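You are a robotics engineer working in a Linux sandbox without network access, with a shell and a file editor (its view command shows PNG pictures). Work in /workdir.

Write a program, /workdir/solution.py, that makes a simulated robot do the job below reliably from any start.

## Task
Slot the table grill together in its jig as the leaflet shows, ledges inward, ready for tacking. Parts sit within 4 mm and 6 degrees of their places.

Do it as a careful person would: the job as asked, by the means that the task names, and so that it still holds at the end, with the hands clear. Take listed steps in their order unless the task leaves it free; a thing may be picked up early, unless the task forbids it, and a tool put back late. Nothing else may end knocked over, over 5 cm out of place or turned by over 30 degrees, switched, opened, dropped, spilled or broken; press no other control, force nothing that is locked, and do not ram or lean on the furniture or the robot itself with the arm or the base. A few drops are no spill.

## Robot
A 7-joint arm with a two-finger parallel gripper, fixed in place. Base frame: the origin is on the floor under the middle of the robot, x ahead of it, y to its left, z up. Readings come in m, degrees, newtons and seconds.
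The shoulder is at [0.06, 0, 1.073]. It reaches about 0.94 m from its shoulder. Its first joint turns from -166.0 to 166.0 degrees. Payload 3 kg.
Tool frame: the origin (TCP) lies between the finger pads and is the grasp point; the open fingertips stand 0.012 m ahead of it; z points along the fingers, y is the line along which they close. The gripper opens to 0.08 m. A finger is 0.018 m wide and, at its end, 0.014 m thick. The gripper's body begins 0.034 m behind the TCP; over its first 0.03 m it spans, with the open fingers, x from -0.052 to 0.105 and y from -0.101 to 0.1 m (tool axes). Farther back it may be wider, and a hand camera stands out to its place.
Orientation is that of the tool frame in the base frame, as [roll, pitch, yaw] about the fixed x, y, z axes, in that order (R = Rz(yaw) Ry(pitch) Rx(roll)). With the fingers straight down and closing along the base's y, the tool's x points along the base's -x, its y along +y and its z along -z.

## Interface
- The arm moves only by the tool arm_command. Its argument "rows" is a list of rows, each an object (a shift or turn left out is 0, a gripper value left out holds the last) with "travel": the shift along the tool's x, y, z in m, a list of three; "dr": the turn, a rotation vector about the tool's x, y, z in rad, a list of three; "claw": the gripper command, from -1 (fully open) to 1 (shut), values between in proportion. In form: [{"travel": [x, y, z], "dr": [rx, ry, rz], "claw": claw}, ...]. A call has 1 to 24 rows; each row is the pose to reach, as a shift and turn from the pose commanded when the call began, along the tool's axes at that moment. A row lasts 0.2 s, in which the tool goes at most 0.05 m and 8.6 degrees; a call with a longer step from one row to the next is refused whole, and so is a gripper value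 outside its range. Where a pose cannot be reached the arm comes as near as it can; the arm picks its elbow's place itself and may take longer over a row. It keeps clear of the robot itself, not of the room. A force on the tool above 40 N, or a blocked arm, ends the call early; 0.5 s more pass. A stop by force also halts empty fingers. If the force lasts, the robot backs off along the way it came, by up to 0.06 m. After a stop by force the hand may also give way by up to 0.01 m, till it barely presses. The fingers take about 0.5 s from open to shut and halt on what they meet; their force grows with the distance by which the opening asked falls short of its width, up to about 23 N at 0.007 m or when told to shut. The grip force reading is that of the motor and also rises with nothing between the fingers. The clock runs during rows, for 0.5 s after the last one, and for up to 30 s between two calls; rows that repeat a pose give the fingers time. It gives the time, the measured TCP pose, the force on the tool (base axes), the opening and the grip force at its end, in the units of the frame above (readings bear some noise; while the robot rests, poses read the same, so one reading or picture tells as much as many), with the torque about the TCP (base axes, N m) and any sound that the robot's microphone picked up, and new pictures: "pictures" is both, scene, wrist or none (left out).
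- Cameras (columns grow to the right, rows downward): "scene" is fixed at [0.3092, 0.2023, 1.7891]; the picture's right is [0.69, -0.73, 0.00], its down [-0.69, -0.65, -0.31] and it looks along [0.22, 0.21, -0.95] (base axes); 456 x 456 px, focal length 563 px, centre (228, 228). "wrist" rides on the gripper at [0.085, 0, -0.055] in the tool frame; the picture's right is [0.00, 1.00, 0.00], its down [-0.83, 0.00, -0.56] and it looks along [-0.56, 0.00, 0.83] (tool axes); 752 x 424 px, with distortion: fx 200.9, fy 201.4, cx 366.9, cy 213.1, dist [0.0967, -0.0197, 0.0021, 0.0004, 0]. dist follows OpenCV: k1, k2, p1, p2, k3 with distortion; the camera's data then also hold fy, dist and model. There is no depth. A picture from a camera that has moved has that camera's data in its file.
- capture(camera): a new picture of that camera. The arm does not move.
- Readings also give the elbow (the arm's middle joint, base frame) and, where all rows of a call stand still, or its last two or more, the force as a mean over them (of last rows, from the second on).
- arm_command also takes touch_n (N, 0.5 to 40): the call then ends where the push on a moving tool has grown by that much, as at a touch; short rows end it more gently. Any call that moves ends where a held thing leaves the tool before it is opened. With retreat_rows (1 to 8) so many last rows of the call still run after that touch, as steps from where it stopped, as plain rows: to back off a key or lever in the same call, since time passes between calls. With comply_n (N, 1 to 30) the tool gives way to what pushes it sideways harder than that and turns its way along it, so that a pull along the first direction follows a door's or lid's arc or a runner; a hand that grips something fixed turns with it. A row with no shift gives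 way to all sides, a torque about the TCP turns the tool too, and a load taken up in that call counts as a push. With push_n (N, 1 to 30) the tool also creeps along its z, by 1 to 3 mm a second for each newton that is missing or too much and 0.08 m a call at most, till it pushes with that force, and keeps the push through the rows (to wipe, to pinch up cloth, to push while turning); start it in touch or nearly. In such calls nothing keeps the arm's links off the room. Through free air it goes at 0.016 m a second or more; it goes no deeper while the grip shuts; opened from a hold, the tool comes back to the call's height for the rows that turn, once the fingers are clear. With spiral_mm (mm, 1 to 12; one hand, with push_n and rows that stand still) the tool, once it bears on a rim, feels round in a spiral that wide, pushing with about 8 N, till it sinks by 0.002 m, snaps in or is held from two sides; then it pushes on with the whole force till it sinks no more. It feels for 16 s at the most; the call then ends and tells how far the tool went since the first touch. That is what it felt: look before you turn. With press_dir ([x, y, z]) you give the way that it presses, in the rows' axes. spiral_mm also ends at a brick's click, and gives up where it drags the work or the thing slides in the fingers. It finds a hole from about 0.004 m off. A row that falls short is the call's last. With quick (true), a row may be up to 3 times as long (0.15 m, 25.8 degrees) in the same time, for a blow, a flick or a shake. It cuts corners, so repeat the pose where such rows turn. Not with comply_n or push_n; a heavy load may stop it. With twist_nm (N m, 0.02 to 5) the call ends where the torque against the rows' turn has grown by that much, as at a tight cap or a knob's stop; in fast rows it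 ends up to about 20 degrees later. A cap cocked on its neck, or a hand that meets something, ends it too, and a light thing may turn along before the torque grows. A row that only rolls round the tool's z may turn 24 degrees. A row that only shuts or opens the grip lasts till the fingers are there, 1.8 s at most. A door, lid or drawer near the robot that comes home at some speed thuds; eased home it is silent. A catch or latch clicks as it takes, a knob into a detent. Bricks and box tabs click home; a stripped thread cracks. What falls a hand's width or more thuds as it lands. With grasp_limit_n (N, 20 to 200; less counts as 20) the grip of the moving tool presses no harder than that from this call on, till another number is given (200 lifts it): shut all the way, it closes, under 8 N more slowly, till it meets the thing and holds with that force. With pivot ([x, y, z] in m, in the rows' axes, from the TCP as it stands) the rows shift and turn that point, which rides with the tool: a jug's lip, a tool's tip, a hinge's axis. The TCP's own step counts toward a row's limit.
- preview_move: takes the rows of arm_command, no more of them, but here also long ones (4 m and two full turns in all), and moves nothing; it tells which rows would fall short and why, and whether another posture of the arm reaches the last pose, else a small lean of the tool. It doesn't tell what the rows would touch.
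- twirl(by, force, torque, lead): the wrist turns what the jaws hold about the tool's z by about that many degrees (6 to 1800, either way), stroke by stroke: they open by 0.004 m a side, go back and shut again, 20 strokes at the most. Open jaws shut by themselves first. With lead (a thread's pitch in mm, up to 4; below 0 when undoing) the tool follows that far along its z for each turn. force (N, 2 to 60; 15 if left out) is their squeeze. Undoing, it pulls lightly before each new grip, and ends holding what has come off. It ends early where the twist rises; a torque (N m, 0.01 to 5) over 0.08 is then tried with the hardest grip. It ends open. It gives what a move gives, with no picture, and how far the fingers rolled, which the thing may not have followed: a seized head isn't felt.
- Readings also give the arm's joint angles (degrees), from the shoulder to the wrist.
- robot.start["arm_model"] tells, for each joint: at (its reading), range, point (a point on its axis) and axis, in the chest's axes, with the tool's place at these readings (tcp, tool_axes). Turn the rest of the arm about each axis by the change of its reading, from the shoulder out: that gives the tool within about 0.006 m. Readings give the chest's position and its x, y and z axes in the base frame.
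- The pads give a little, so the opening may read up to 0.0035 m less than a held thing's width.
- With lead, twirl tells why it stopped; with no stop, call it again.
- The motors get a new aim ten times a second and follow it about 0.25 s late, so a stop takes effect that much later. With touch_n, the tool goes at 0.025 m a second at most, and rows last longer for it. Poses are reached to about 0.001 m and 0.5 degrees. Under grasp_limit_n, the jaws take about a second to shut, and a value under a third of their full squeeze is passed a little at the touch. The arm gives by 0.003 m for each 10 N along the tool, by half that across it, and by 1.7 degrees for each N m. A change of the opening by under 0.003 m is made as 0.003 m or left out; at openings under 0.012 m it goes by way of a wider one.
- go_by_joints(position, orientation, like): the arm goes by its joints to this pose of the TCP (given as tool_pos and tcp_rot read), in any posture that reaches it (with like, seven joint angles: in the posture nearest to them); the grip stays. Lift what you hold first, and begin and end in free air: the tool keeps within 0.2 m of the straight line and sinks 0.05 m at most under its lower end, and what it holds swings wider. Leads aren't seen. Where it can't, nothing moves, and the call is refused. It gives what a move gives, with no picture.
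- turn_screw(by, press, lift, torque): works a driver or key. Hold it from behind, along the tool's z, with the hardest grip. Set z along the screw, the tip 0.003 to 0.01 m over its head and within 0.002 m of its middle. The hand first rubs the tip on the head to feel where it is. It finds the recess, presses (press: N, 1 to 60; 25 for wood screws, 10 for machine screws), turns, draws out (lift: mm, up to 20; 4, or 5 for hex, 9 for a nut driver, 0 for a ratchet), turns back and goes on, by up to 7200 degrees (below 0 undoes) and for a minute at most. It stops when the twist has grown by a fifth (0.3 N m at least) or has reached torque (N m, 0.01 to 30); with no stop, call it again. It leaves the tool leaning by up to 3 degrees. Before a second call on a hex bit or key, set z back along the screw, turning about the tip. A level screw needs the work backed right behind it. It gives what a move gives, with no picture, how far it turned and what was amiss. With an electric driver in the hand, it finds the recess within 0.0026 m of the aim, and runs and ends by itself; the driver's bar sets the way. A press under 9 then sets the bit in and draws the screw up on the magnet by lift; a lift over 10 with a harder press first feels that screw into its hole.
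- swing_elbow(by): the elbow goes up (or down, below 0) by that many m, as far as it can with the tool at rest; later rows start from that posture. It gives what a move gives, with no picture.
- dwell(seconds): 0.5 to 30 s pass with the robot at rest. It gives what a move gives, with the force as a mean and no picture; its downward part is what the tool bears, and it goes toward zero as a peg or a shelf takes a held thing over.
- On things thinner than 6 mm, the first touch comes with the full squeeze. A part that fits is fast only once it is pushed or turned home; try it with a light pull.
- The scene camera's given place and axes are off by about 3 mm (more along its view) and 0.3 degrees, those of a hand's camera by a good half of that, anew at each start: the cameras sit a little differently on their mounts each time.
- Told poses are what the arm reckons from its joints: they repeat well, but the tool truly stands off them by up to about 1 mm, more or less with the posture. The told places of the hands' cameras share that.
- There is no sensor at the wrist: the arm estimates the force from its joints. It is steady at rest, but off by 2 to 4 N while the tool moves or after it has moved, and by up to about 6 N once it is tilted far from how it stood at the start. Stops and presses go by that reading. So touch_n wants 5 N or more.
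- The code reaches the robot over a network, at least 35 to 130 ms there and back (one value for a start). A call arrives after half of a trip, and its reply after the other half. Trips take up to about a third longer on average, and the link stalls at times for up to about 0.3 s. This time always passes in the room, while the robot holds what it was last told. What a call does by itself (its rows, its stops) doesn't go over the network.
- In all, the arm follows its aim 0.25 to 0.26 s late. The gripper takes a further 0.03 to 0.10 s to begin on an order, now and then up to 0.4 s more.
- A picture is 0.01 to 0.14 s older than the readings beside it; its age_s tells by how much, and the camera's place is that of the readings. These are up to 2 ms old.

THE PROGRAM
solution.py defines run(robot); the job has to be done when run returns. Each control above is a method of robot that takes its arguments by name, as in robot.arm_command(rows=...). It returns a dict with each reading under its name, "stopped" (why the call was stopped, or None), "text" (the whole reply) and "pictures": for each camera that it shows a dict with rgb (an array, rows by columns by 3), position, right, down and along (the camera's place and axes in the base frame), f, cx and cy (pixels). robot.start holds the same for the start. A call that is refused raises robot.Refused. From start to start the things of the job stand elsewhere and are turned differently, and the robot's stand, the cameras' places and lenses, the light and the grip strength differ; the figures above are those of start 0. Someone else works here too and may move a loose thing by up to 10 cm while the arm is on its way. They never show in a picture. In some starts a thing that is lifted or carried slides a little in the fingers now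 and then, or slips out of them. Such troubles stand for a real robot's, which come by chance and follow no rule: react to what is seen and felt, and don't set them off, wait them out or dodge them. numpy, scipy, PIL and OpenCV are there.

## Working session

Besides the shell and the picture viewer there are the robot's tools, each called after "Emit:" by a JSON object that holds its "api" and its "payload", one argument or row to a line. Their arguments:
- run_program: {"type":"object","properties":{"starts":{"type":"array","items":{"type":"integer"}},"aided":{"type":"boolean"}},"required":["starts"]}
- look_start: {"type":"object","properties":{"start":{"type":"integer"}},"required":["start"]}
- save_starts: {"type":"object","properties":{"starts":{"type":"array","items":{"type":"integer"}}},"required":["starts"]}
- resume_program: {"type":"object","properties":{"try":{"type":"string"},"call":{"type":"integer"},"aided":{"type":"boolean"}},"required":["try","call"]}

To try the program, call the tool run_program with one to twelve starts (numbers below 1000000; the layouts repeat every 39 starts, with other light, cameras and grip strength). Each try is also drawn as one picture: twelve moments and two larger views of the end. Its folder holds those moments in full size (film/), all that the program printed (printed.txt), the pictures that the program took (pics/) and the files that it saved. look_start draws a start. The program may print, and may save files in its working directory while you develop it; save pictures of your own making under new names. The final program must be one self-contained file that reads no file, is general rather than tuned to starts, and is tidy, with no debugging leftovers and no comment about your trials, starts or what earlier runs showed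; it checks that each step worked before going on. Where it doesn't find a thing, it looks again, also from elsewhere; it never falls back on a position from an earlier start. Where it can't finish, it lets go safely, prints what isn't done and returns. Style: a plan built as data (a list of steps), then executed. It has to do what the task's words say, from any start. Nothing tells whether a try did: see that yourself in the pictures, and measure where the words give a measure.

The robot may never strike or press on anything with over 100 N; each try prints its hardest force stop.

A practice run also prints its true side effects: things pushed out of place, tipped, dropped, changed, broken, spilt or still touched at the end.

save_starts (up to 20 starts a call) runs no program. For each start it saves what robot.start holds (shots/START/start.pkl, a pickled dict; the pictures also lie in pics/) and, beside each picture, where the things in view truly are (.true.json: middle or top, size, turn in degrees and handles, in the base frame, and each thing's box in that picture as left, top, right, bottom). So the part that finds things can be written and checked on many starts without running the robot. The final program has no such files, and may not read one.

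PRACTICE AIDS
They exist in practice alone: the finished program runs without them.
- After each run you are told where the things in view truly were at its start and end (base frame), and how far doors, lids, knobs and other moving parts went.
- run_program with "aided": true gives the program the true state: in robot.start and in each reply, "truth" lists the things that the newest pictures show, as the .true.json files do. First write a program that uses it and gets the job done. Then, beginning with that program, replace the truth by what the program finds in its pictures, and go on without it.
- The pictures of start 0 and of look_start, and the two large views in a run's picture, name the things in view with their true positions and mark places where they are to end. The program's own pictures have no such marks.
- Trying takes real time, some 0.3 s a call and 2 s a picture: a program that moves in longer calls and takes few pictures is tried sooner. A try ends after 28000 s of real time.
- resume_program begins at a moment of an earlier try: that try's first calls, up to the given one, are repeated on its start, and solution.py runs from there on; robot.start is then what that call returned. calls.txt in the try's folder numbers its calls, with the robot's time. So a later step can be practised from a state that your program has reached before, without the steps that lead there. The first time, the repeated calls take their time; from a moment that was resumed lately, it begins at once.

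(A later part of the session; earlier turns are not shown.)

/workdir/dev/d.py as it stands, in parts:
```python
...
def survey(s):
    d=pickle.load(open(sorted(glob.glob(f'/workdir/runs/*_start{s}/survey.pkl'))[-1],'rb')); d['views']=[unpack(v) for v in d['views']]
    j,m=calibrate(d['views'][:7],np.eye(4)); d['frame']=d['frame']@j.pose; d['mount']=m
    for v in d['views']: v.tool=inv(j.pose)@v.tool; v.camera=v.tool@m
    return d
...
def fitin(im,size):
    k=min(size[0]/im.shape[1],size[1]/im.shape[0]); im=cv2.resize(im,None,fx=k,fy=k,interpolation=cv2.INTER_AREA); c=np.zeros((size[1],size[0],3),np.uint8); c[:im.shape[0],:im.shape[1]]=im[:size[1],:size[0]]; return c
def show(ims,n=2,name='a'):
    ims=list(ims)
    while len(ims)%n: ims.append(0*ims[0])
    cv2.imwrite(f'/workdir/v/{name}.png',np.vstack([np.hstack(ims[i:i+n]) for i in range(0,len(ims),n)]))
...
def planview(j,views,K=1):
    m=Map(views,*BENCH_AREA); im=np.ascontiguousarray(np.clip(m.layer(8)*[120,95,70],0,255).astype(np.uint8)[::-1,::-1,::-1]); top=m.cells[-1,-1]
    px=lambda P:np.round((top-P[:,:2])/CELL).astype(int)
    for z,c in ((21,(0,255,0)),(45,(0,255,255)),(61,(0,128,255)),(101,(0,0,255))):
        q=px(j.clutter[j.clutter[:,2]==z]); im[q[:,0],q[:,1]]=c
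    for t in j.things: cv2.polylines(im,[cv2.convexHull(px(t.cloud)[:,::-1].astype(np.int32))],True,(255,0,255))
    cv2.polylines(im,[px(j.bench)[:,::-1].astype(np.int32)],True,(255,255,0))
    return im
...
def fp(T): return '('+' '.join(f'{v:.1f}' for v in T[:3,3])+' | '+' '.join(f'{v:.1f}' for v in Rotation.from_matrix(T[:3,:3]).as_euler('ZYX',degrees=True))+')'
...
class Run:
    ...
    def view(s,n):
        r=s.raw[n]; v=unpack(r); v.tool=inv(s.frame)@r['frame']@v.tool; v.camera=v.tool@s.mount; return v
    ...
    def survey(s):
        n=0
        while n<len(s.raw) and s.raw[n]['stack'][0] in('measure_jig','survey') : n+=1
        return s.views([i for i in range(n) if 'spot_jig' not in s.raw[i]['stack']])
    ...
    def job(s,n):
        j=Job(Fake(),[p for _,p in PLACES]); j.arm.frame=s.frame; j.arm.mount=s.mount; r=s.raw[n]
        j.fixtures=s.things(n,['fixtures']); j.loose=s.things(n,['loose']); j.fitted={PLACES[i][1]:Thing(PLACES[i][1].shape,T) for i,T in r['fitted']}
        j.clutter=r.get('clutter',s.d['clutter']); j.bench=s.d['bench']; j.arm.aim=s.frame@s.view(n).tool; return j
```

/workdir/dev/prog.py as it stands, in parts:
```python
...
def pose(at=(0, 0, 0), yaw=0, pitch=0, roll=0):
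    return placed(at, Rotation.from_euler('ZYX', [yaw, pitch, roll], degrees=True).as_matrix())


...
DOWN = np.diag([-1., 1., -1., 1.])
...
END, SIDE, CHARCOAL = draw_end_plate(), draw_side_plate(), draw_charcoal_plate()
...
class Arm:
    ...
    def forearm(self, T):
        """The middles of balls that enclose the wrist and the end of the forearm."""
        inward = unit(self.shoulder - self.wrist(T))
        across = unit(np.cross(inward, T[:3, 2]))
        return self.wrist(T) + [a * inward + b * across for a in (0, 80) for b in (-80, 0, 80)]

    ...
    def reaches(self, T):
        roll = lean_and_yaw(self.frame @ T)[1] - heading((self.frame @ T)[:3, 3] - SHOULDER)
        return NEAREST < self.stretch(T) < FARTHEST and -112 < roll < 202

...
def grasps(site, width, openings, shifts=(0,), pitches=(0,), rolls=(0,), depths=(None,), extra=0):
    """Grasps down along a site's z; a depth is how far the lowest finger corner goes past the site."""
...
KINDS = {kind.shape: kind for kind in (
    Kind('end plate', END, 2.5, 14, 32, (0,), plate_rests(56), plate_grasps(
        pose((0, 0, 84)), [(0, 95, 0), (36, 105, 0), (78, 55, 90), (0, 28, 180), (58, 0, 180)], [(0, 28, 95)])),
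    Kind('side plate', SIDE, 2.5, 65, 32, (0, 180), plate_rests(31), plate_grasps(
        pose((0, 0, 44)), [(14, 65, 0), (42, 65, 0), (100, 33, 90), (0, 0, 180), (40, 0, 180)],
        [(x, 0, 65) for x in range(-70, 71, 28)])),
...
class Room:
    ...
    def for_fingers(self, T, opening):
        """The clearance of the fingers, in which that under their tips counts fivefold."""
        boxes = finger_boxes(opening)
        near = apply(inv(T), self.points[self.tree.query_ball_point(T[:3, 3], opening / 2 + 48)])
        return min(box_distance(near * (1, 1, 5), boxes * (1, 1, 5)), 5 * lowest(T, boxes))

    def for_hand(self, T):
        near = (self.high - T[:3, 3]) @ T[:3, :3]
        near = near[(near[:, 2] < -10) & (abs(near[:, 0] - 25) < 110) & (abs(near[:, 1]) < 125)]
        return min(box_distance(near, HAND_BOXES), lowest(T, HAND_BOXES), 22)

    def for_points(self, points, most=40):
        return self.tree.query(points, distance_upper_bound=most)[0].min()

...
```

```bash
cd /workdir/dev; cat > b_.py <<'E'
from d import *
ims=[]
for run in ('027_start62','022_start23','025_start28'):
    r=Run(run); sv=r.survey(); j=r.job(len(sv)+2); ims.append(fitin(planview(j,sv),(640,410)))
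    j.loose=[]; j.fitted={p:p for p in j.places[:2]}
    room=j.room(); g=KINDS[SIDE].grasps[0]; T0=j.places[2].pose
    for turn in (0,180):
        T=T0@pose(yaw=turn)@g.pose; print(run,fp(T@DOWN),room.for_fingers(T,7),room.for_hand(T),j.arm.reaches(T),room.for_points(j.arm.forearm(T),99))
    c=j.clutter; c=c[(abs(c[:,1])<30)&(c[:,0]>100)]; print([(z,round(c[c[:,2]==z,0].min())) for z in np.unique(c[:,2])[::3]])
    ims.append(fitin(r.view(7).rgb[:,:,::-1],(640,410)))
show(ims)
E
python b_.py; grep -h 'pick SIDE' -A3 ../runs/022_start23/log.txt | head -5 | cut -c1-150
```

```text
027_start62 (60.0 0.0 92.0 | 90.0 0.0 0.0) 99.0 -2.5 True inf
027_start62 (60.0 0.0 92.0 | -90.0 0.0 0.0) 99.0 -2.5 True inf
[(np.float64(4.0), 117), (np.float64(29.0), 122), (np.float64(53.0), 131), (np.float64(77.0), 138), (np.float64(101.0), 148), (np.float64(125.0), 156), (np.float64(149.0), 164), (np.float64(173.0), 173), (np.float64(197.0), 182), (np.float64(221.0), 191), (np.float64(245.0), 198), (np.float64(269.0), 208)]
022_start23 (60.0 0.0 92.0 | 90.0 0.0 0.0) 99.0 -2.5 True inf
022_start23 (60.0 0.0 92.0 | -90.0 0.0 0.0) 99.0 -2.5 True inf
[(np.float64(4.0), 118), (np.float64(29.0), 122), (np.float64(53.0), 131), (np.float64(77.0), 138), (np.float64(101.0), 148), (np.float64(125.0), 156), (np.float64(149.0), 164), (np.float64(173.0), 173), (np.float64(197.0), 182), (np.float64(221.0), 191), (np.float64(245.0), 198), (np.float64(269.0), 208)]
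025_start28 (60.0 0.0 92.0 | 90.0 0.0 0.0) 99.0 22 True inf
025_start28 (60.0 0.0 92.0 | -90.0 0.0 0.0) 99.0 22 True inf
[(np.float64(4.0), 154), (np.float64(29.0), 158), (np.float64(53.0), 167), (np.float64(77.0), 174), (np.float64(101.0), 184), (np.float64(125.0), 192), (np.float64(149.0), 200), (np.float64(173.0), 209), (np.float64(197.0), 218), (np.float64(221.0), 227)]
```

View /workdir/v/a.png

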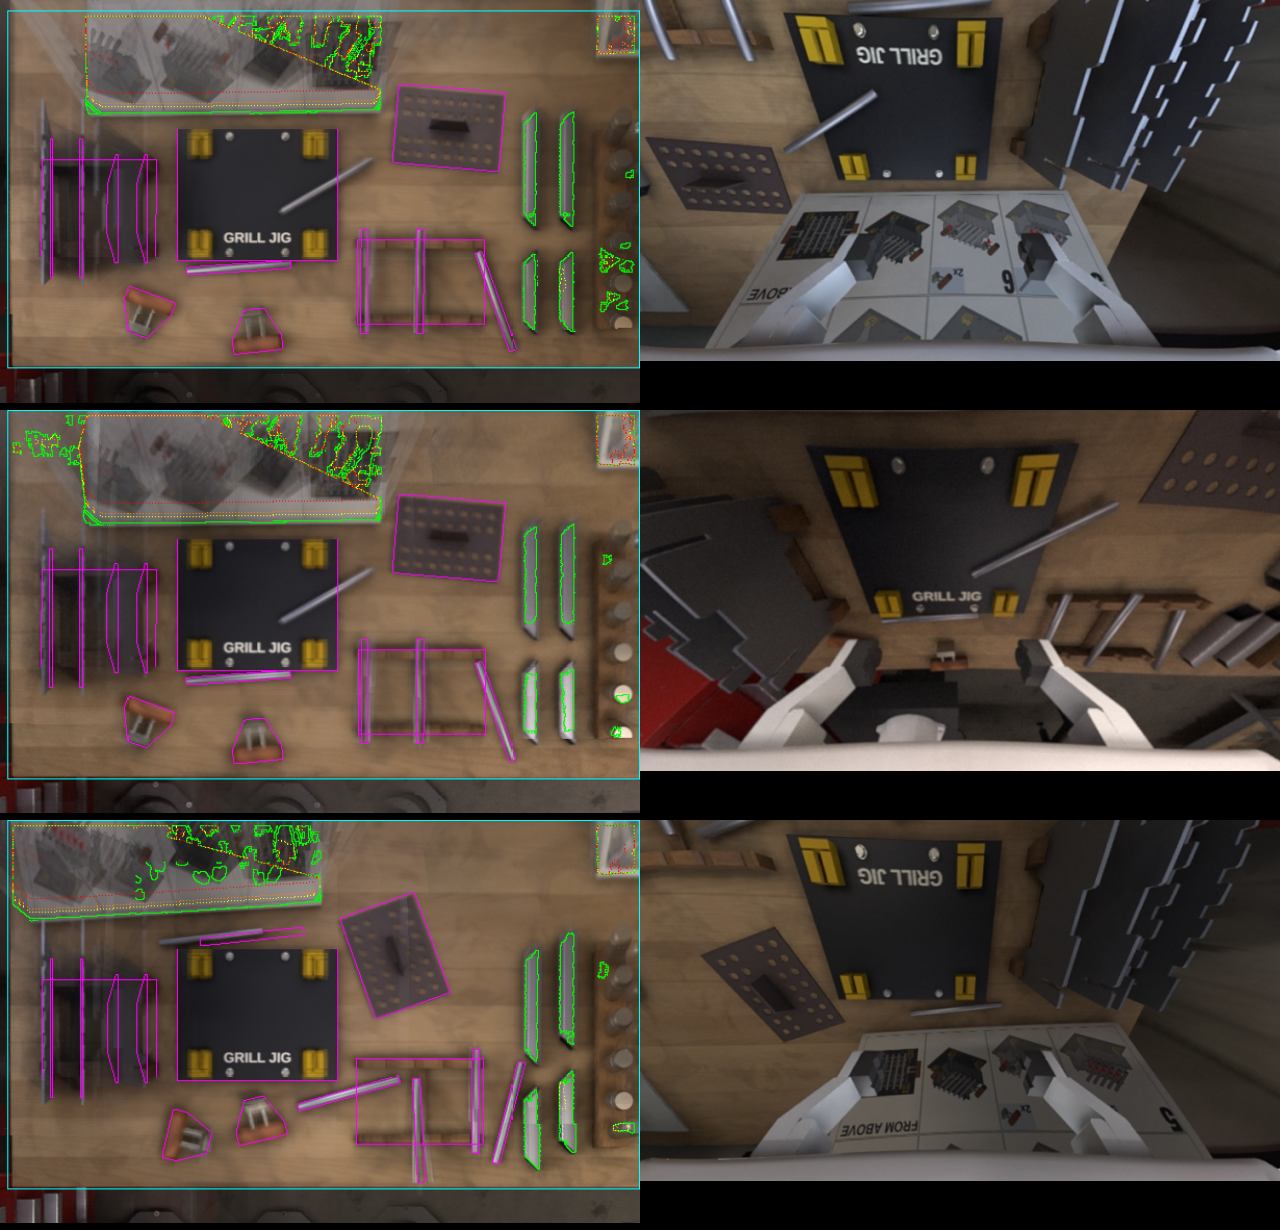

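```bash
cd /workdir; ls; wc -l src/*; cat src/60_job.py
```

```text
__pycache__
dev
pics
runs
shots
solution.py
src
src_v1
src_v2
start0
v
   285 src/10_geometry.py
   226 src/20_views.py
   381 src/30_find.py
   206 src/35_volume.py
   177 src/40_arm.py
   275 src/50_grasps.py
   676 src/60_job.py
  2226 total
# ---------------------------------------------------------------- the job

CLEAR_HEIGHT = 135
JIG_VIEWS = [(0, 0, 200), (-90, 28, 170), (-90, 0, 150), (0, 0, 150), (90, 0, 150), (90, 28, 170), (180, 0, 150)]
BENCH_VIEWS = [(60, 60), (60, -130), (30, -290), (-30, -420), (-140, -330), (-150, -90), (-150, 160), (-10, 260)]
FRONT_VIEWS = [(-110, 60), (-110, -200)]
JIG_AREA = np.array([[(-92, -100, 0), (92, 100, 200)]])
BENCH_AREA = (-10, -90), (290, 460)


def dipped(T, shift, height, tilt=0):
    """The pose T moved to the left, with its left end so much higher and its right end higher still by tilt."""
    return pose(T[:3, 3] + (0, shift, height + tilt / 2), roll=-np.degrees(tilt / 160)) @ placed((0, 0, 0), T[:3, :3])


def tried_before(T, poses):
    """The cost of a tool pose that is much like some that came to nothing."""
    return sum(6 * (norm(miss[:3]) < 25 and norm(miss[3:]) < 60) + 2 * (norm(miss) < 10)
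               for miss in (offset(T, other) for other in poses))


def on_jig(part):
    return box_distance(part.cloud, JIG_AREA) < 0


class Job:
    def __init__(self, robot, places):
        self.arm, self.places = Arm(robot), places
        self.fixtures, self.loose, self.fitted = [Thing(JIG, np.eye(4))], [], {}
        self.views, self.bench = [], None
        self.clutter = self.first_clutter = np.zeros((0, 3))
        self.held = self.grasp = None
        self.lost, self.failed_grasps, self.pushes = [], [], []
        self.measured = self.surveyed = self.cleared = self.checked = False

    # -------- what stands where

    @property
    def things(self):
        return [*self.fixtures, *self.fitted.values(), *self.loose]

    def room(self, *without):
        return Room([thing for thing in self.things if thing not in without], self.clutter)

    def parts(self, shape):
        return [part for part in self.loose if part.shape is shape]

    def racks(self, shape):
        return [thing for thing in self.fixtures if thing.shape is shape]

    def wanted(self, shape):
        return sum(place.shape is shape and place not in self.fitted for place in self.places)

    def spot_jig(self):
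        """Look for the jig with both cameras, turning the arm aside between looks."""
        arm = self.arm
        for bearing in (None, 70, -30, 20, -80, 120):
            if bearing is not None:
                arm.move(pose(SHOULDER * (1, 1, 0), bearing) @ hand((400, 0, BENCH_HEIGHT + 350)))
            for look in (arm.overview, arm.look):
                guess = guess_jig(look())
                if guess is not None:
                    return guess
        raise Trouble('the jig was not found')

    def measure_jig(self):
        """Set the bench frame on the jig and calibrate the hand camera by it."""
        arm = self.arm
        arm.frame = np.eye(4)
        arm.frame = self.spot_jig()
        arm.move(hand((-60, 0, 300)), gap=80)
        views = []
        for yaw, pitch, height in JIG_VIEWS:
            if arm.reaches(hand((0, 0, height), yaw, pitch)):
                arm.move(hand((0, 0, height), yaw, pitch))
                views.append(arm.look())
        steps = lattice(span(16, 2), span(16, 2), rz=span(6, 1.5))
        jig, mount = calibrate(views, search(views, Thing(JIG, np.eye(4)), steps)[0].pose)
        if jig.score < 0.35:
            raise Trouble('the jig could not be measured')
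        arm.frame, arm.mount = arm.frame @ jig.pose, mount
        for view in views:
            view.camera, view.tool = inv(jig.pose) @ view.camera, inv(jig.pose) @ view.tool
        self.views, self.measured = views, True

    def look_down(self, spots, height=190, yaw=0):
        """Pictures from over these spots, or from as near to them as the arm can come."""
        views, room = [], self.room()
        for spot in spots:
            outward = unit(np.subtract(spot, self.arm.shoulder[:2]))
            poses = (hand((*(spot - back * outward), height), yaw, pitch)
                     for back in (0, 30, -30, 60, -60, 90, 120) for pitch in (10, 0, -10))
            T = next((T for T in poses if self.can_look_from(T, room)), None)
            if T is not None:
                self.travel(T, 80)
                views.append(self.arm.look())
        return views

    def can_look_from(self, T, room):
        on_bench = self.bench is None or depth_in(self.bench, T[:2, 3]) > -10
        return on_bench and self.arm.reaches(T) and self.arm.bend(T) > 10 and room.for_hand(T) > 12

    def survey(self):
        """Look the whole bench over, most closely where a part was lost, and note what stands on it."""
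        self.check_grill()
        spots = BENCH_VIEWS + ([] if self.views else [(-40, 60), (-40, -80)])
        ring = [part.at[:2] + way for part in self.lost for way in ((-60, 0), (10, 75), (80, 0), (10, -75))]
        views = self.views + self.look_down(ring, 165) + self.look_down(spots) + self.look_down(FRONT_VIEWS, yaw=135)
        self.views = []
        self.take_stock(views)
        self.surveyed = True

    def take_stock(self, views):
        before, self.loose = self.loose, []
        if not self.racks(PLATE_RACK):
            self.fixtures += Map(views, *BENCH_AREA).find(PLATE_RACK)[:1]
        for shapes in (PLATES, (ROD, HANDLE, CHARCOAL)):
            bench = Map(views, *BENCH_AREA, self.things)
            for shape in filter(self.wanted, shapes):
                self.loose += apart(bench.find(shape), self.things)[:self.wanted(shape)]
        if not self.racks(ROD_RACK):
            self.fixtures += bench.find(ROD_RACK)[:1]
        self.bench = bench.bench()
        for shape in KINDS:
            self.seek_strays(views, shape, [part for part in before if part.shape is shape])
        self.lost = [part for part in self.lost if len(self.parts(part.shape)) < self.wanted(part.shape)]
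        self.clutter = Map(views, *BENCH_AREA, self.things, ()).clutter(self.bench, ALL_LEVELS)
        if not len(self.first_clutter):
            self.first_clutter = self.clutter

    def seek_strays(self, views, shape, before):
        """Search in all poses for the parts of a shape that were lost, or that are no longer as they were."""
        def among(part, parts):
            return any(norm(part.at - other.at) < 8 for other in parts)

        hints = [part for part in self.lost + before if part.shape is shape and not among(part, self.parts(shape))]
        hints += [part for part in self.lost if part.shape is shape and part not in hints]
        found = [part for part in self.parts(shape) if hints and not among(part, before)]
        self.loose = [part for part in self.loose if part not in found]
        count = self.wanted(shape) - len(self.parts(shape))
        for area in [(part.at[:2], (200, 200)) for part in hints[:2]] + [BENCH_AREA]:
            if count > (len(found) if area is BENCH_AREA else 0):
                found += strays(views, shape, *area, self.things, self.first_clutter, self.bench)
                found = apart(found, self.things)
        self.loose += found[:count]

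    def viewpoint(self, thing, aside, room, height, earlier):
        """A tool pose from which the camera sees the whole thing, so far aside of its axis and unlike earlier views."""
        outward = unit((thing.middle - self.arm.shoulder) * (1, 1, 0))
        along, now = heading(thing.pose[:3, 0]), lean_and_yaw(self.arm.aim)[1]
        across = pose(yaw=along)[:3, 1]
        options = []
        for yaw, back, pitch, rise in itertools.product((along, along + 180, 0, 180), (0, 40, 80, 120, -50, -100),
                                                        (0, -15, 20), (0, 45)):
            T = hand(thing.middle * (1, 1, 0) + aside * across - back * outward + (0, 0, height + rise), yaw, pitch)
            seen = apply(inv(T @ MOUNT), thing.cloud[::40])
            down = seen[:, 1] / seen[:, 2]
            turn = abs(lean_and_yaw(self.arm.frame @ T)[1] - now)
            alike = sum(max(0, 1.5 * abs(aside) - abs(((T @ MOUNT)[:3, 3] - view.eye) @ across)) for view in earlier)
            cost = abs(back) / 40 + abs(pitch) / 15 + rise / 30 + turn / 200 + alike / 12
            options.append((cost + 6 * np.mean((down < -0.95) | (down > 0.3)), T))
        for _, T in sorted(options, key=lambda option: option[0]):
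            if self.can_look_from(T, room):
                return T
        raise Trouble('there is no place to look from')

    def look_at(self, thing, asides, height):
        room, views = self.room(), []
        for aside in asides:
            self.travel(self.viewpoint(thing, aside, room, height, views), 80)
            views.append(self.arm.look())
        return views

    def locate(self, part):
        """Look at a loose part from close by and put its pose right."""
        for _ in range(3):
            views = self.look_at(part, (55, -55), max(CLEAR_HEIGHT + 10, part.cloud[:, 2].max() + 55))
            others = [thing for thing in self.things if thing is not part]
            near = Map(views, part.at[:2], (190, 190),
                       [thing for thing in others if thing not in self.loose or thing.shape in PLATES])
            found = apart(near.find(part.shape), others)
            if not (upright(part) and any(norm(new.at - part.at) < 8 for new in found)):
                found = apart([*found, settle_anyhow(views, part, others)], others)
            if not any(new.score > SURE_SCORE or upright(new) and norm(new.at - part.at) < 8 for new in found):
                found += strays(views, part.shape, part.middle[:2], (160, 160), others, self.first_clutter, self.bench)
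                found = apart(found, others)
            if not found:
                break
            new = max(found, key=lambda thing: min(thing.score, SURE_SCORE) - norm(thing.middle - part.middle) / 500)
            if part.shape is HANDLE:
                new = right_way_up(views, new, others)
            moved, part.pose = norm(new.middle - part.middle), new.pose
            if moved < 30:
                fresh = Map(views, part.at[:2], (110, 110), self.things, ()).clutter(self.bench, LOW_LEVELS)
                kept = (abs(self.clutter[:, :2] - part.at[:2]) > 108).any(1) | (self.clutter[:, 2] > 25)
                self.clutter = np.vstack([self.clutter[kept], fresh])
                return
        self.surveyed = False
        raise Trouble(f'the {KINDS[part.shape].name} is not where it was')

    def inspect(self, place, views):
        """Fit a part at its place; it counts as fitted only if it is seen to sit there."""
        self.fitted.pop(place, None)
        others = self.things
        if place.shape is ROD:
            seen = trace_rod(views, place.pose, [thing for thing in others if thing.shape in (ROD, HANDLE)], 0)
        else:
            steps = lattice(span(6, 1.5), span(4.5, 1.5), span(4, 2), rx=span(3, 1.5) if place.shape is END else (0,))
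            seen = best_fit(views, [place] + search(views, place, steps, others), (3, 3, 3, 3, 2, 2), others)
        miss = offset(place.pose, seen.pose)
        if seen.score > (0.5 if place.shape is ROD else 0.2) and norm(miss[:3]) < 3.2 and norm(miss[3:]) < 5:
            self.fitted[place] = seen
        return seen

    # -------- moving about

    def raised(self, T, height):
        """The pose T at this height, moved away from the robot where the arm cannot fold so far."""
        T = shifted(T, z=height - T[2, 3])
        outward = unit((T[:3, 3] - self.arm.shoulder)[:2])
        while self.arm.stretch(T) < NEAREST:
            T = shifted(T, *4 * outward)
        return T

    def route(self, stops, room):
        """A path by way of these poses that passes over all things: low with a part in hand, else high."""
        arm, boxes = self.arm, [*HAND_BOXES, FINGER_BOX]
        if self.held:
            boxes.append(np.array([self.held.cloud.min(0), self.held.cloud.max(0)]))
        poses = stops[:1] + [T for A, B in zip(stops, stops[1:]) for T in arm.path(A, B, 32)]
        margin = 38 if self.held and self.grasp.askew else 13
        needs = np.array([max(room.headroom(T, boxes, margin), T[2, 3], 0 if self.held else CLEAR_HEIGHT) for T in poses])
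        needs = np.minimum(np.maximum.accumulate(needs), np.maximum.accumulate(needs[::-1])[::-1])
        apart = abs(np.arange(len(needs)) - np.arange(len(needs))[:, None])
        poses = [self.raised(T, z) for T, z in zip(poses, (needs - 30 * np.maximum(apart - 1, 0)).max(1))]
        corners = [stops[0], self.raised(stops[0], min(stops[0][2, 3] + 25, poses[0][2, 3])), *poses, stops[-1]]
        return [T for i, (A, B) in enumerate(zip(corners, corners[1:])) if norm(offset(A, B)) > 0.5
                for T in arm.path(A, B, 48 if 1 < i <= len(poses) else 30 if i else 13)] or stops[-1:]

    def travel(self, T, gap=None):
        """Go to T over the top of everything, and by way of the front where something tall is in the way."""
        arm, room = self.arm, self.room()
        if not self.held and arm.tool[2, 3] < CLEAR_HEIGHT - 10:
            arm.move(self.raised(arm.commanded, CLEAR_HEIGHT))
        if not self.held:
            arm.raise_elbow()
        ends = [arm.commanded, T]
        turned = shifted(T, *0.6 * (ends[0] - T)[:3, 3])
        for radius in (None, 520, 400):
            front = [shifted(P, *unit((P[:3, 3] - arm.shoulder)[:2]) * radius + (arm.shoulder - P[:3, 3])[:2])
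                     for P in ends if radius]
            path = self.route([ends[0], *(front or [turned][:bool(self.held and arm.reaches(turned))]), T], room)
            if all(room.for_hand(P) > min(6, room.for_hand(ends[0]), room.for_hand(T)) - 1 for P in path):
                break
        arm.go(path, gap)

    def tool_for(self, T):
        """The tool pose that brings the held part to the pose T."""
        return T @ inv(self.held.pose)

    def fit_cost(self, room, T, opening):
        """How tight it is for the hand to put a part down or pick it up at the tool pose T."""
        cost = room.tightness(T, opening)
        possible = (cost < np.inf and all(self.arm.reaches(shifted(T, z=z)) for z in (0, 40))
                    and room.for_points(self.arm.forearm(T), 99) > FOREARM_RADIUS)
        beyond = max(0, -depth_in(self.bench, (T[:3, 3] - 150 * T[:3, 2])[:2]))
        return cost + beyond / 15 + max(0, 18 - self.arm.bend(T)) / 4 if possible else np.inf

    def best_turn(self, room, target, grasp, relative):
        """Of the poses that the target stands for, the one easiest for a part so held, and its cost."""
        if abs(relative[1, 1]) < 0.9:
            return None, np.inf
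        poses = [target.pose @ pose(yaw=turn) for turn in KINDS[target.shape].turns]
        costs = [self.fit_cost(room, T @ inv(relative), grasp.width + 4)
                 + abs(heading((T @ inv(relative) @ DOWN)[:3, 0])) / 360 for T in poses]
< truncated lines 296-407 >
... across, 24, drop), trim, 2)
            self.lower(dipped(T, across, 24), trim)
        self.feel_to(dipped(T, 0, 22), trim, 2)
        self.fitted.update({place: place for place in self.fitted if place.shape is END})
        return trim

    def dip_charcoal_plate(self, T):
        """Bring the charcoal plate in past the rim one end after the other, for the grill may lean a little."""
        trim = self.line_up(dipped(T, -4, 65, 26))
        self.lower(dipped(T, -4, 48, 26), trim)
        self.feel_to(dipped(T, 2.5, 46, 26), trim, 2)
        self.lower(dipped(T, 2.5, 27, 26), trim)
        self.feel_to(dipped(T, 0, 24), trim)
        return trim

    def release(self):
        arm = self.arm
        arm.holding, self.held = 0, None
        arm.grip(max(14, self.grasp.width + 6))
        arm.move(shifted(arm.commanded, *35 * way_up(arm.commanded)), step=10)

    def put(self, target, entry, lead_in=None):
        """Put the held part at the target; tells whether it could be taken there as it is held."""
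        for tries_left in (2, 1, 0):
            T = self.hover(target, entry)
            if T is None:
                return False
            try:
                self.lower(T, lead_in(T) if lead_in else self.line_up(shifted(T, z=entry + 5)), 2)
                break
            except Trouble:
                if not (tries_left and self.arm.holding):
                    raise
        self.release()
        return True

    def notches(self, room):
        """The free places for a rod in its rack, the handiest first."""
        notches = [rack.pose @ pose((0, y, 20)) for rack in self.racks(ROD_RACK) for y in span(80, 40)]
        for T, x in itertools.product(sorted(notches, key=lambda T: abs(norm(T[:2, 3]) - 250)), (0, 13, -13)):
            if room.for_part(Thing(ROD, shifted(T, z=10) @ pose((x, 0, 0)))) > 4.5:
                yield Thing(ROD, T @ pose((x, 0, 0)))

    def best_slit(self, room):
        """The pose in a free slit of the rack that is easiest for the held plate, or None."""
        plates = [Thing(self.held.shape, T @ pose(yaw=turn))
                  for rack in self.racks(PLATE_RACK) for T in slits(rack) for turn in (0, 180)]
        options = [self.best_turn(room, plate, self.grasp, self.held.pose) for plate in plates
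                   if room.for_part(Thing(plate.shape, shifted(plate.pose, z=30))) > 6]
        T, cost = min(options, key=lambda option: option[1], default=(None, np.inf))
        return T if cost < np.inf else None

    def shelves(self, shape, rest, room):
        """Frames in which a plate lies safely on the top edges of two others."""
        stands = [thing for thing in self.things if thing.shape in PLATES and upright(thing)]
        for a, b in itertools.combinations(stands, 2):
            tops = np.vstack([a.cloud, b.cloud])
            tops = tops[tops[:, 2] > tops[:, 2].max() - 2.5]
            middle = pose(np.r_[(a.at + b.at)[:2] / 2, tops[:, 2].max() - SHELF_HEIGHT], heading(a.pose[:3, 0]))
            for yaw, x, y in itertools.product(range(0, 360, 90), (0, 12, -12), span(56, 4)) if a.shape is b.shape else ():
                F = middle @ pose(yaw=yaw) @ pose((x, y, 0))
                plate = Thing(shape, F @ rest.pose)
                under = tops[cKDTree(plate.cloud[:, :2]).query(tops[:, :2])[0] < 1.8]
                if (len(under) > 9 and depth_in(footprint(under), plate.middle[:2]) > 10
                        and room.for_part(Thing(shape, shifted(plate.pose, z=9))) > 6):
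                    yield F

    def spots(self, shape, rest, room):
        """Frames in which a part may take this rest on the free bench, the roomy and handy ones first."""
        places = sorted(lattice(range(-220, 120, 20), range(-340, 320, 20))[:, :3], key=lambda at: norm(at + (160, 0, 0)))
        for margin in (20, 8):
            spots = (Thing(shape, pose(at, yaw) @ rest.pose) for at in places
                     for yaw in range(0, 180 if shape is ROD else 360, 90))
            free = (spot.pose @ inv(rest.pose) for spot in spots
                    if depth_in(self.bench, spot.cloud[::9, :2]).min() > margin + 5 and room.for_part(spot) > margin
                    and not on_jig(spot))
            yield from itertools.islice(free, 60)

    def set_down(self, T, part, above, past):
        """Lower the held part from above T till it touches, and leave it to settle as this part."""
        self.travel(self.tool_for(shifted(T, z=above + KINDS[part.shape].slide)))
        self.feel_to(shifted(T, z=-past), self.arm.trim(self.arm.commanded))
        self.loose.append(part)
        self.release()

    def lay_aside(self):
        """Put the held part down where it is easy to take up again, as nearly the right way up as the grasp allows."""
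        shape, room = self.held.shape, self.room()
        kind, opening = KINDS[shape], self.grasp.width + 6
        for rod in self.notches(room) if shape is ROD else ():
            if self.put(rod, 8):
                return self.loose.append(rod)
        if shape in PLATES and (T := self.best_slit(room)) is not None:
            return self.set_down(T, Thing(shape, T), 35, 15)
        later = self.room(*filter(upright, self.parts(shape))) if shape in PLATES else self.later_room()
        for rest in kind.rests[shape in PLATES:]:
            T, best = kind.letting_go(rest, self.held.pose, opening), None
            least = 24 + REGRASP * (rest.regrasps - (shape in PLATES))
            frames, lift = (self.shelves, 12) if rest.pose[2, 3] > SHELF_HEIGHT else (self.spots, 5)
            for F in () if T is None else frames(shape, rest, room):
                cost = self.fit_cost(room, self.tool_for(shifted(F @ T, z=lift)), opening) / 2
                if cost < least:
                    cost += self.plan_grasp(Thing(shape, F @ rest.pose), later, limit=least - cost)[1]
                if cost < least - 0.5:
                    best, least = F, cost
            if best is not None:
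                return self.set_down(best @ T, Thing(shape, best @ rest.pose), 12, 3)
        raise Trouble(f'there is no place to lay the {kind.name} aside')

    def later_room(self, *without):
        """The room as it will be when the grill stands in the jig."""
        things = [thing for thing in self.things if thing.shape not in PLATES and thing not in without]
        return Room(things + [place for place in self.places if place.shape in (*PLATES, ROD)], self.clutter)

    def plan_push(self, part, room, limit):
        """The cheapest way to move a part to where it is easier to grasp: a tool pose, a shift, and whether to press."""
        best, along = None, heading(part.pose[:3, 0])
        easy = 14 + REGRASP * KINDS[part.shape].rests[-1].regrasps
        turns = [turn for turn in range(0, 360, 45) if part.shape is not ROD or 4 < abs((turn - along + 90) % 180 - 90) < 22]
        for turn in [along, along + 90, along + 180, along + 270, *turns]:
            way = pose(yaw=turn)[:3, 0]
            holds = sorted(pushes(part, way), key=lambda hold: hold[0])
            for length in (30, 50, 80, 110, 140, 180, 230):
                goal, stroke = Thing(part.shape, shifted(part.pose, *length * way)), min(length, 60) * way
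                if not room.lets_slide(part, length * way) or depth_in(self.bench, goal.cloud[:, :2]).min() < 5:
                    break
                effort = 3 + length / 50
                grasp, grasping = self.plan_grasp(goal, room, None, min(limit - effort, easy), 3)
                for cost, T, pressing in holds if grasp else ():
                    cost += effort + grasping + tried_before(T, self.pushes)
                    if cost < limit:
                        cost += max(self.fit_cost(room, shifted(T, *k * stroke), 0) for k in np.linspace(0, 1.1, 5)) / 2
                    if cost < limit:
                        best, limit = (T, stroke, pressing), cost
        return best

    def push(self, part, T, shift, pressing):
        """Move a part along with the shut fingers, from behind or by pressing on it."""
        arm = self.arm
        self.pushes.append(T)
        self.reach_in(T, 0, 22, 6 * pressing)
        start, slack = arm.tool, BACKLASH * unit(shift) * (not pressing)
        if pressing:
            arm.follow(arm.path(arm.commanded, shifted(arm.commanded, *shift), 6), push_n=8)
            arm.aim = arm.told
        else:
            arm.feel(shifted(arm.commanded, *shift + slack), 5, 10)
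        part.pose = shifted(part.pose, *((arm.tool - start)[:3, 3] - slack) * (1, 1, 0))
        arm.move(shifted(arm.commanded, *(0, 0, 30) - slack), step=10)

    def take(self, part, target=None):
        """Look at a part and grasp it, after pushing it out of a tight place if need be."""
        for pushes_left in range(5, -1, -1):
            self.locate(part)
            room = self.room(part)
            cost = self.plan_grasp(part, room)[1]
            racked = part.shape in PLATES and upright(part)
            plan = pushes_left and cost > 7 and not racked and part.middle[2] < 70 and self.plan_push(part, room, cost)
            if not plan:
                break
            self.push(part, *plan)
        grasp = self.plan_grasp(part, room, target)[0]
        if grasp is None:
            self.surveyed = False
            raise Trouble(f'there is no room to grasp the {KINDS[part.shape].name}')
        self.pick(part, grasp)

    # -------- the steps

    def in_the_way(self, part):
        """Whether a part lies on the jig, or could hardly be grasped once the grill stands there."""
        if on_jig(part) or part.shape in PLATES:
            return on_jig(part)
        later = self.plan_grasp(part, self.later_room(part), limit=16)[1]
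        return later >= 16 or later > 6 and self.plan_grasp(part, self.room(part), limit=later - 3)[0] is not None

    def clear_jig(self):
        for part in sorted(self.loose, key=lambda part: -part.at[2]):
            if self.in_the_way(part):
                self.take(part)
                self.lay_aside()
        self.cleared = True

    def fit(self, place):
        """Take a part, set it in its place and see that it sits there."""
        shape, kind = place.shape, KINDS[place.shape]
        if not self.parts(shape):
            self.surveyed = False
            raise Trouble(f'no {kind.name} was found')
        on_top = sorted(filter(on_jig, self.loose), key=lambda part: -part.cloud[:, 2].mean())
        first = on_top + [part for part in self.parts(shape) if shape is not ROD and not upright(part) and part.cloud[:, 2].min() < 50]
        part = first[0] if first else min(self.parts(shape), key=lambda part: norm(part.at[:2]) / 500
                                          + self.plan_grasp(part, self.room(part), place, 20)[1])
        if part.shape is shape and norm(part.at - place.at) < 5 and self.check(place, part):
            return
        self.take(part, place if part.shape is shape else None)
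        lead_in = {SIDE: self.mesh_side_plate, CHARCOAL: self.dip_charcoal_plate}.get(shape)
        if part.shape is shape and len(on_top) < 2 and not self.grasp.askew and self.put(place, kind.entry, lead_in):
            self.check(place)
        else:
            self.lay_aside()

    def check(self, place, part=None):
        """Look whether a part sits in its place; if not, it is noted as loose."""
        self.loose = [other for other in self.loose if other is not part]
        inward, views = -np.sign(place.at[:2] @ place.pose[:2, 1] + 1e-6), []
        for asides in ([0], [25, -25]) if place.shape is ROD else ([45 * inward], [15 * inward, -30 * inward]):
            self.fitted[place] = place
            views += self.look_at(place, asides, 170)
            seen = self.inspect(place, views)
            if place in self.fitted:
                return True
        self.loose.append(part or seen)
        return False

    def check_grill(self):
        """See that the parts that merely rest on the grill have kept their places."""
        places = [place for place in self.fitted if place.shape in (ROD, HANDLE)]
        views = self.look_at(Thing(CHARCOAL, pose((0, 0, 109))), (30, -30), 175) if places else []
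        for place in places:
            self.inspect(place, views)
            if place not in self.fitted:
                self.check(place)
        self.checked = True

    def note(self, trouble):
        """After a part has left the fingers or the hand has met something, nothing is known for sure."""
        if self.held and not self.arm.holding:
            self.lost.append(Thing(self.held.shape, self.arm.tool @ self.held.pose))
            self.held = None
        if isinstance(trouble, (Slipped, Bumped)):
            self.surveyed = False

    def withdraw(self):
        """Set down what is still in the hand, and lift the hand clear."""
        arm = self.arm
        if self.held:
            arm.feel(shifted(arm.commanded, z=-(arm.tool @ self.held.pose)[2, 3]), 5)
            self.release()
        if self.measured:
            arm.move(self.raised(arm.commanded, max(arm.commanded[2, 3], 200)))


PLACES = [
    ('the right end plate', Thing(END, pose((0, -80, 8)))),
    ('the left end plate', Thing(END, pose((0, 80, 8), 180))),
    ('the far side plate', Thing(SIDE, pose((60, 0, 48), 90))),
    ('the near side plate', Thing(SIDE, pose((-60, 0, 48), 90))),
    ('the charcoal plate', Thing(CHARCOAL, pose((0, 0, 53), 90))),
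    *((f'rod {i + 1}', Thing(ROD, pose((0, y, 109)))) for i, y in enumerate(span(56, 28))),
    ('the right handle', Thing(HANDLE, pose((0, -80, 89), -90))),
    ('the left handle', Thing(HANDLE, pose((0, 80, 89), 90))),
]


@dataclass(eq=False)
class Step:
    """Something to do whenever its goal does not hold, so many times at the most."""
    name: str
    action: Callable
    goal: Callable
    tries: int


def fitting(name, place):
    return Step(f'fit {name}', lambda job: job.fit(place), lambda job: place in job.fitted, 14)


PLAN = [
    Step('find the jig', Job.measure_jig, lambda job: job.measured, 4),
    Step('empty the hand', Job.lay_aside, lambda job: not job.held, 8),
    Step('look the bench over', Job.survey, lambda job: job.surveyed, 24),
    Step('clear the jig', Job.clear_jig, lambda job: job.cleared, 9),
    *(fitting(name, place) for name, place in PLACES),
    Step('check the grill', Job.check_grill, lambda job: job.checked, 6),
]


def run(robot):
    job, tried = Job(robot, [place for _, place in PLACES]), Counter()
    while (left := [step for step in PLAN if not step.goal(job)]) and tried[left[0]] < left[0].tries:
        tried[left[0]] += 1
        try:
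            left[0].action(job)
        except Trouble as trouble:
            print(f'{left[0].name}: {trouble}')
            job.note(trouble)
    with suppress(Trouble):
        job.withdraw()
    print('Not done: ' + ', '.join(step.name for step in left) if left else 'The grill is slotted together.')
```

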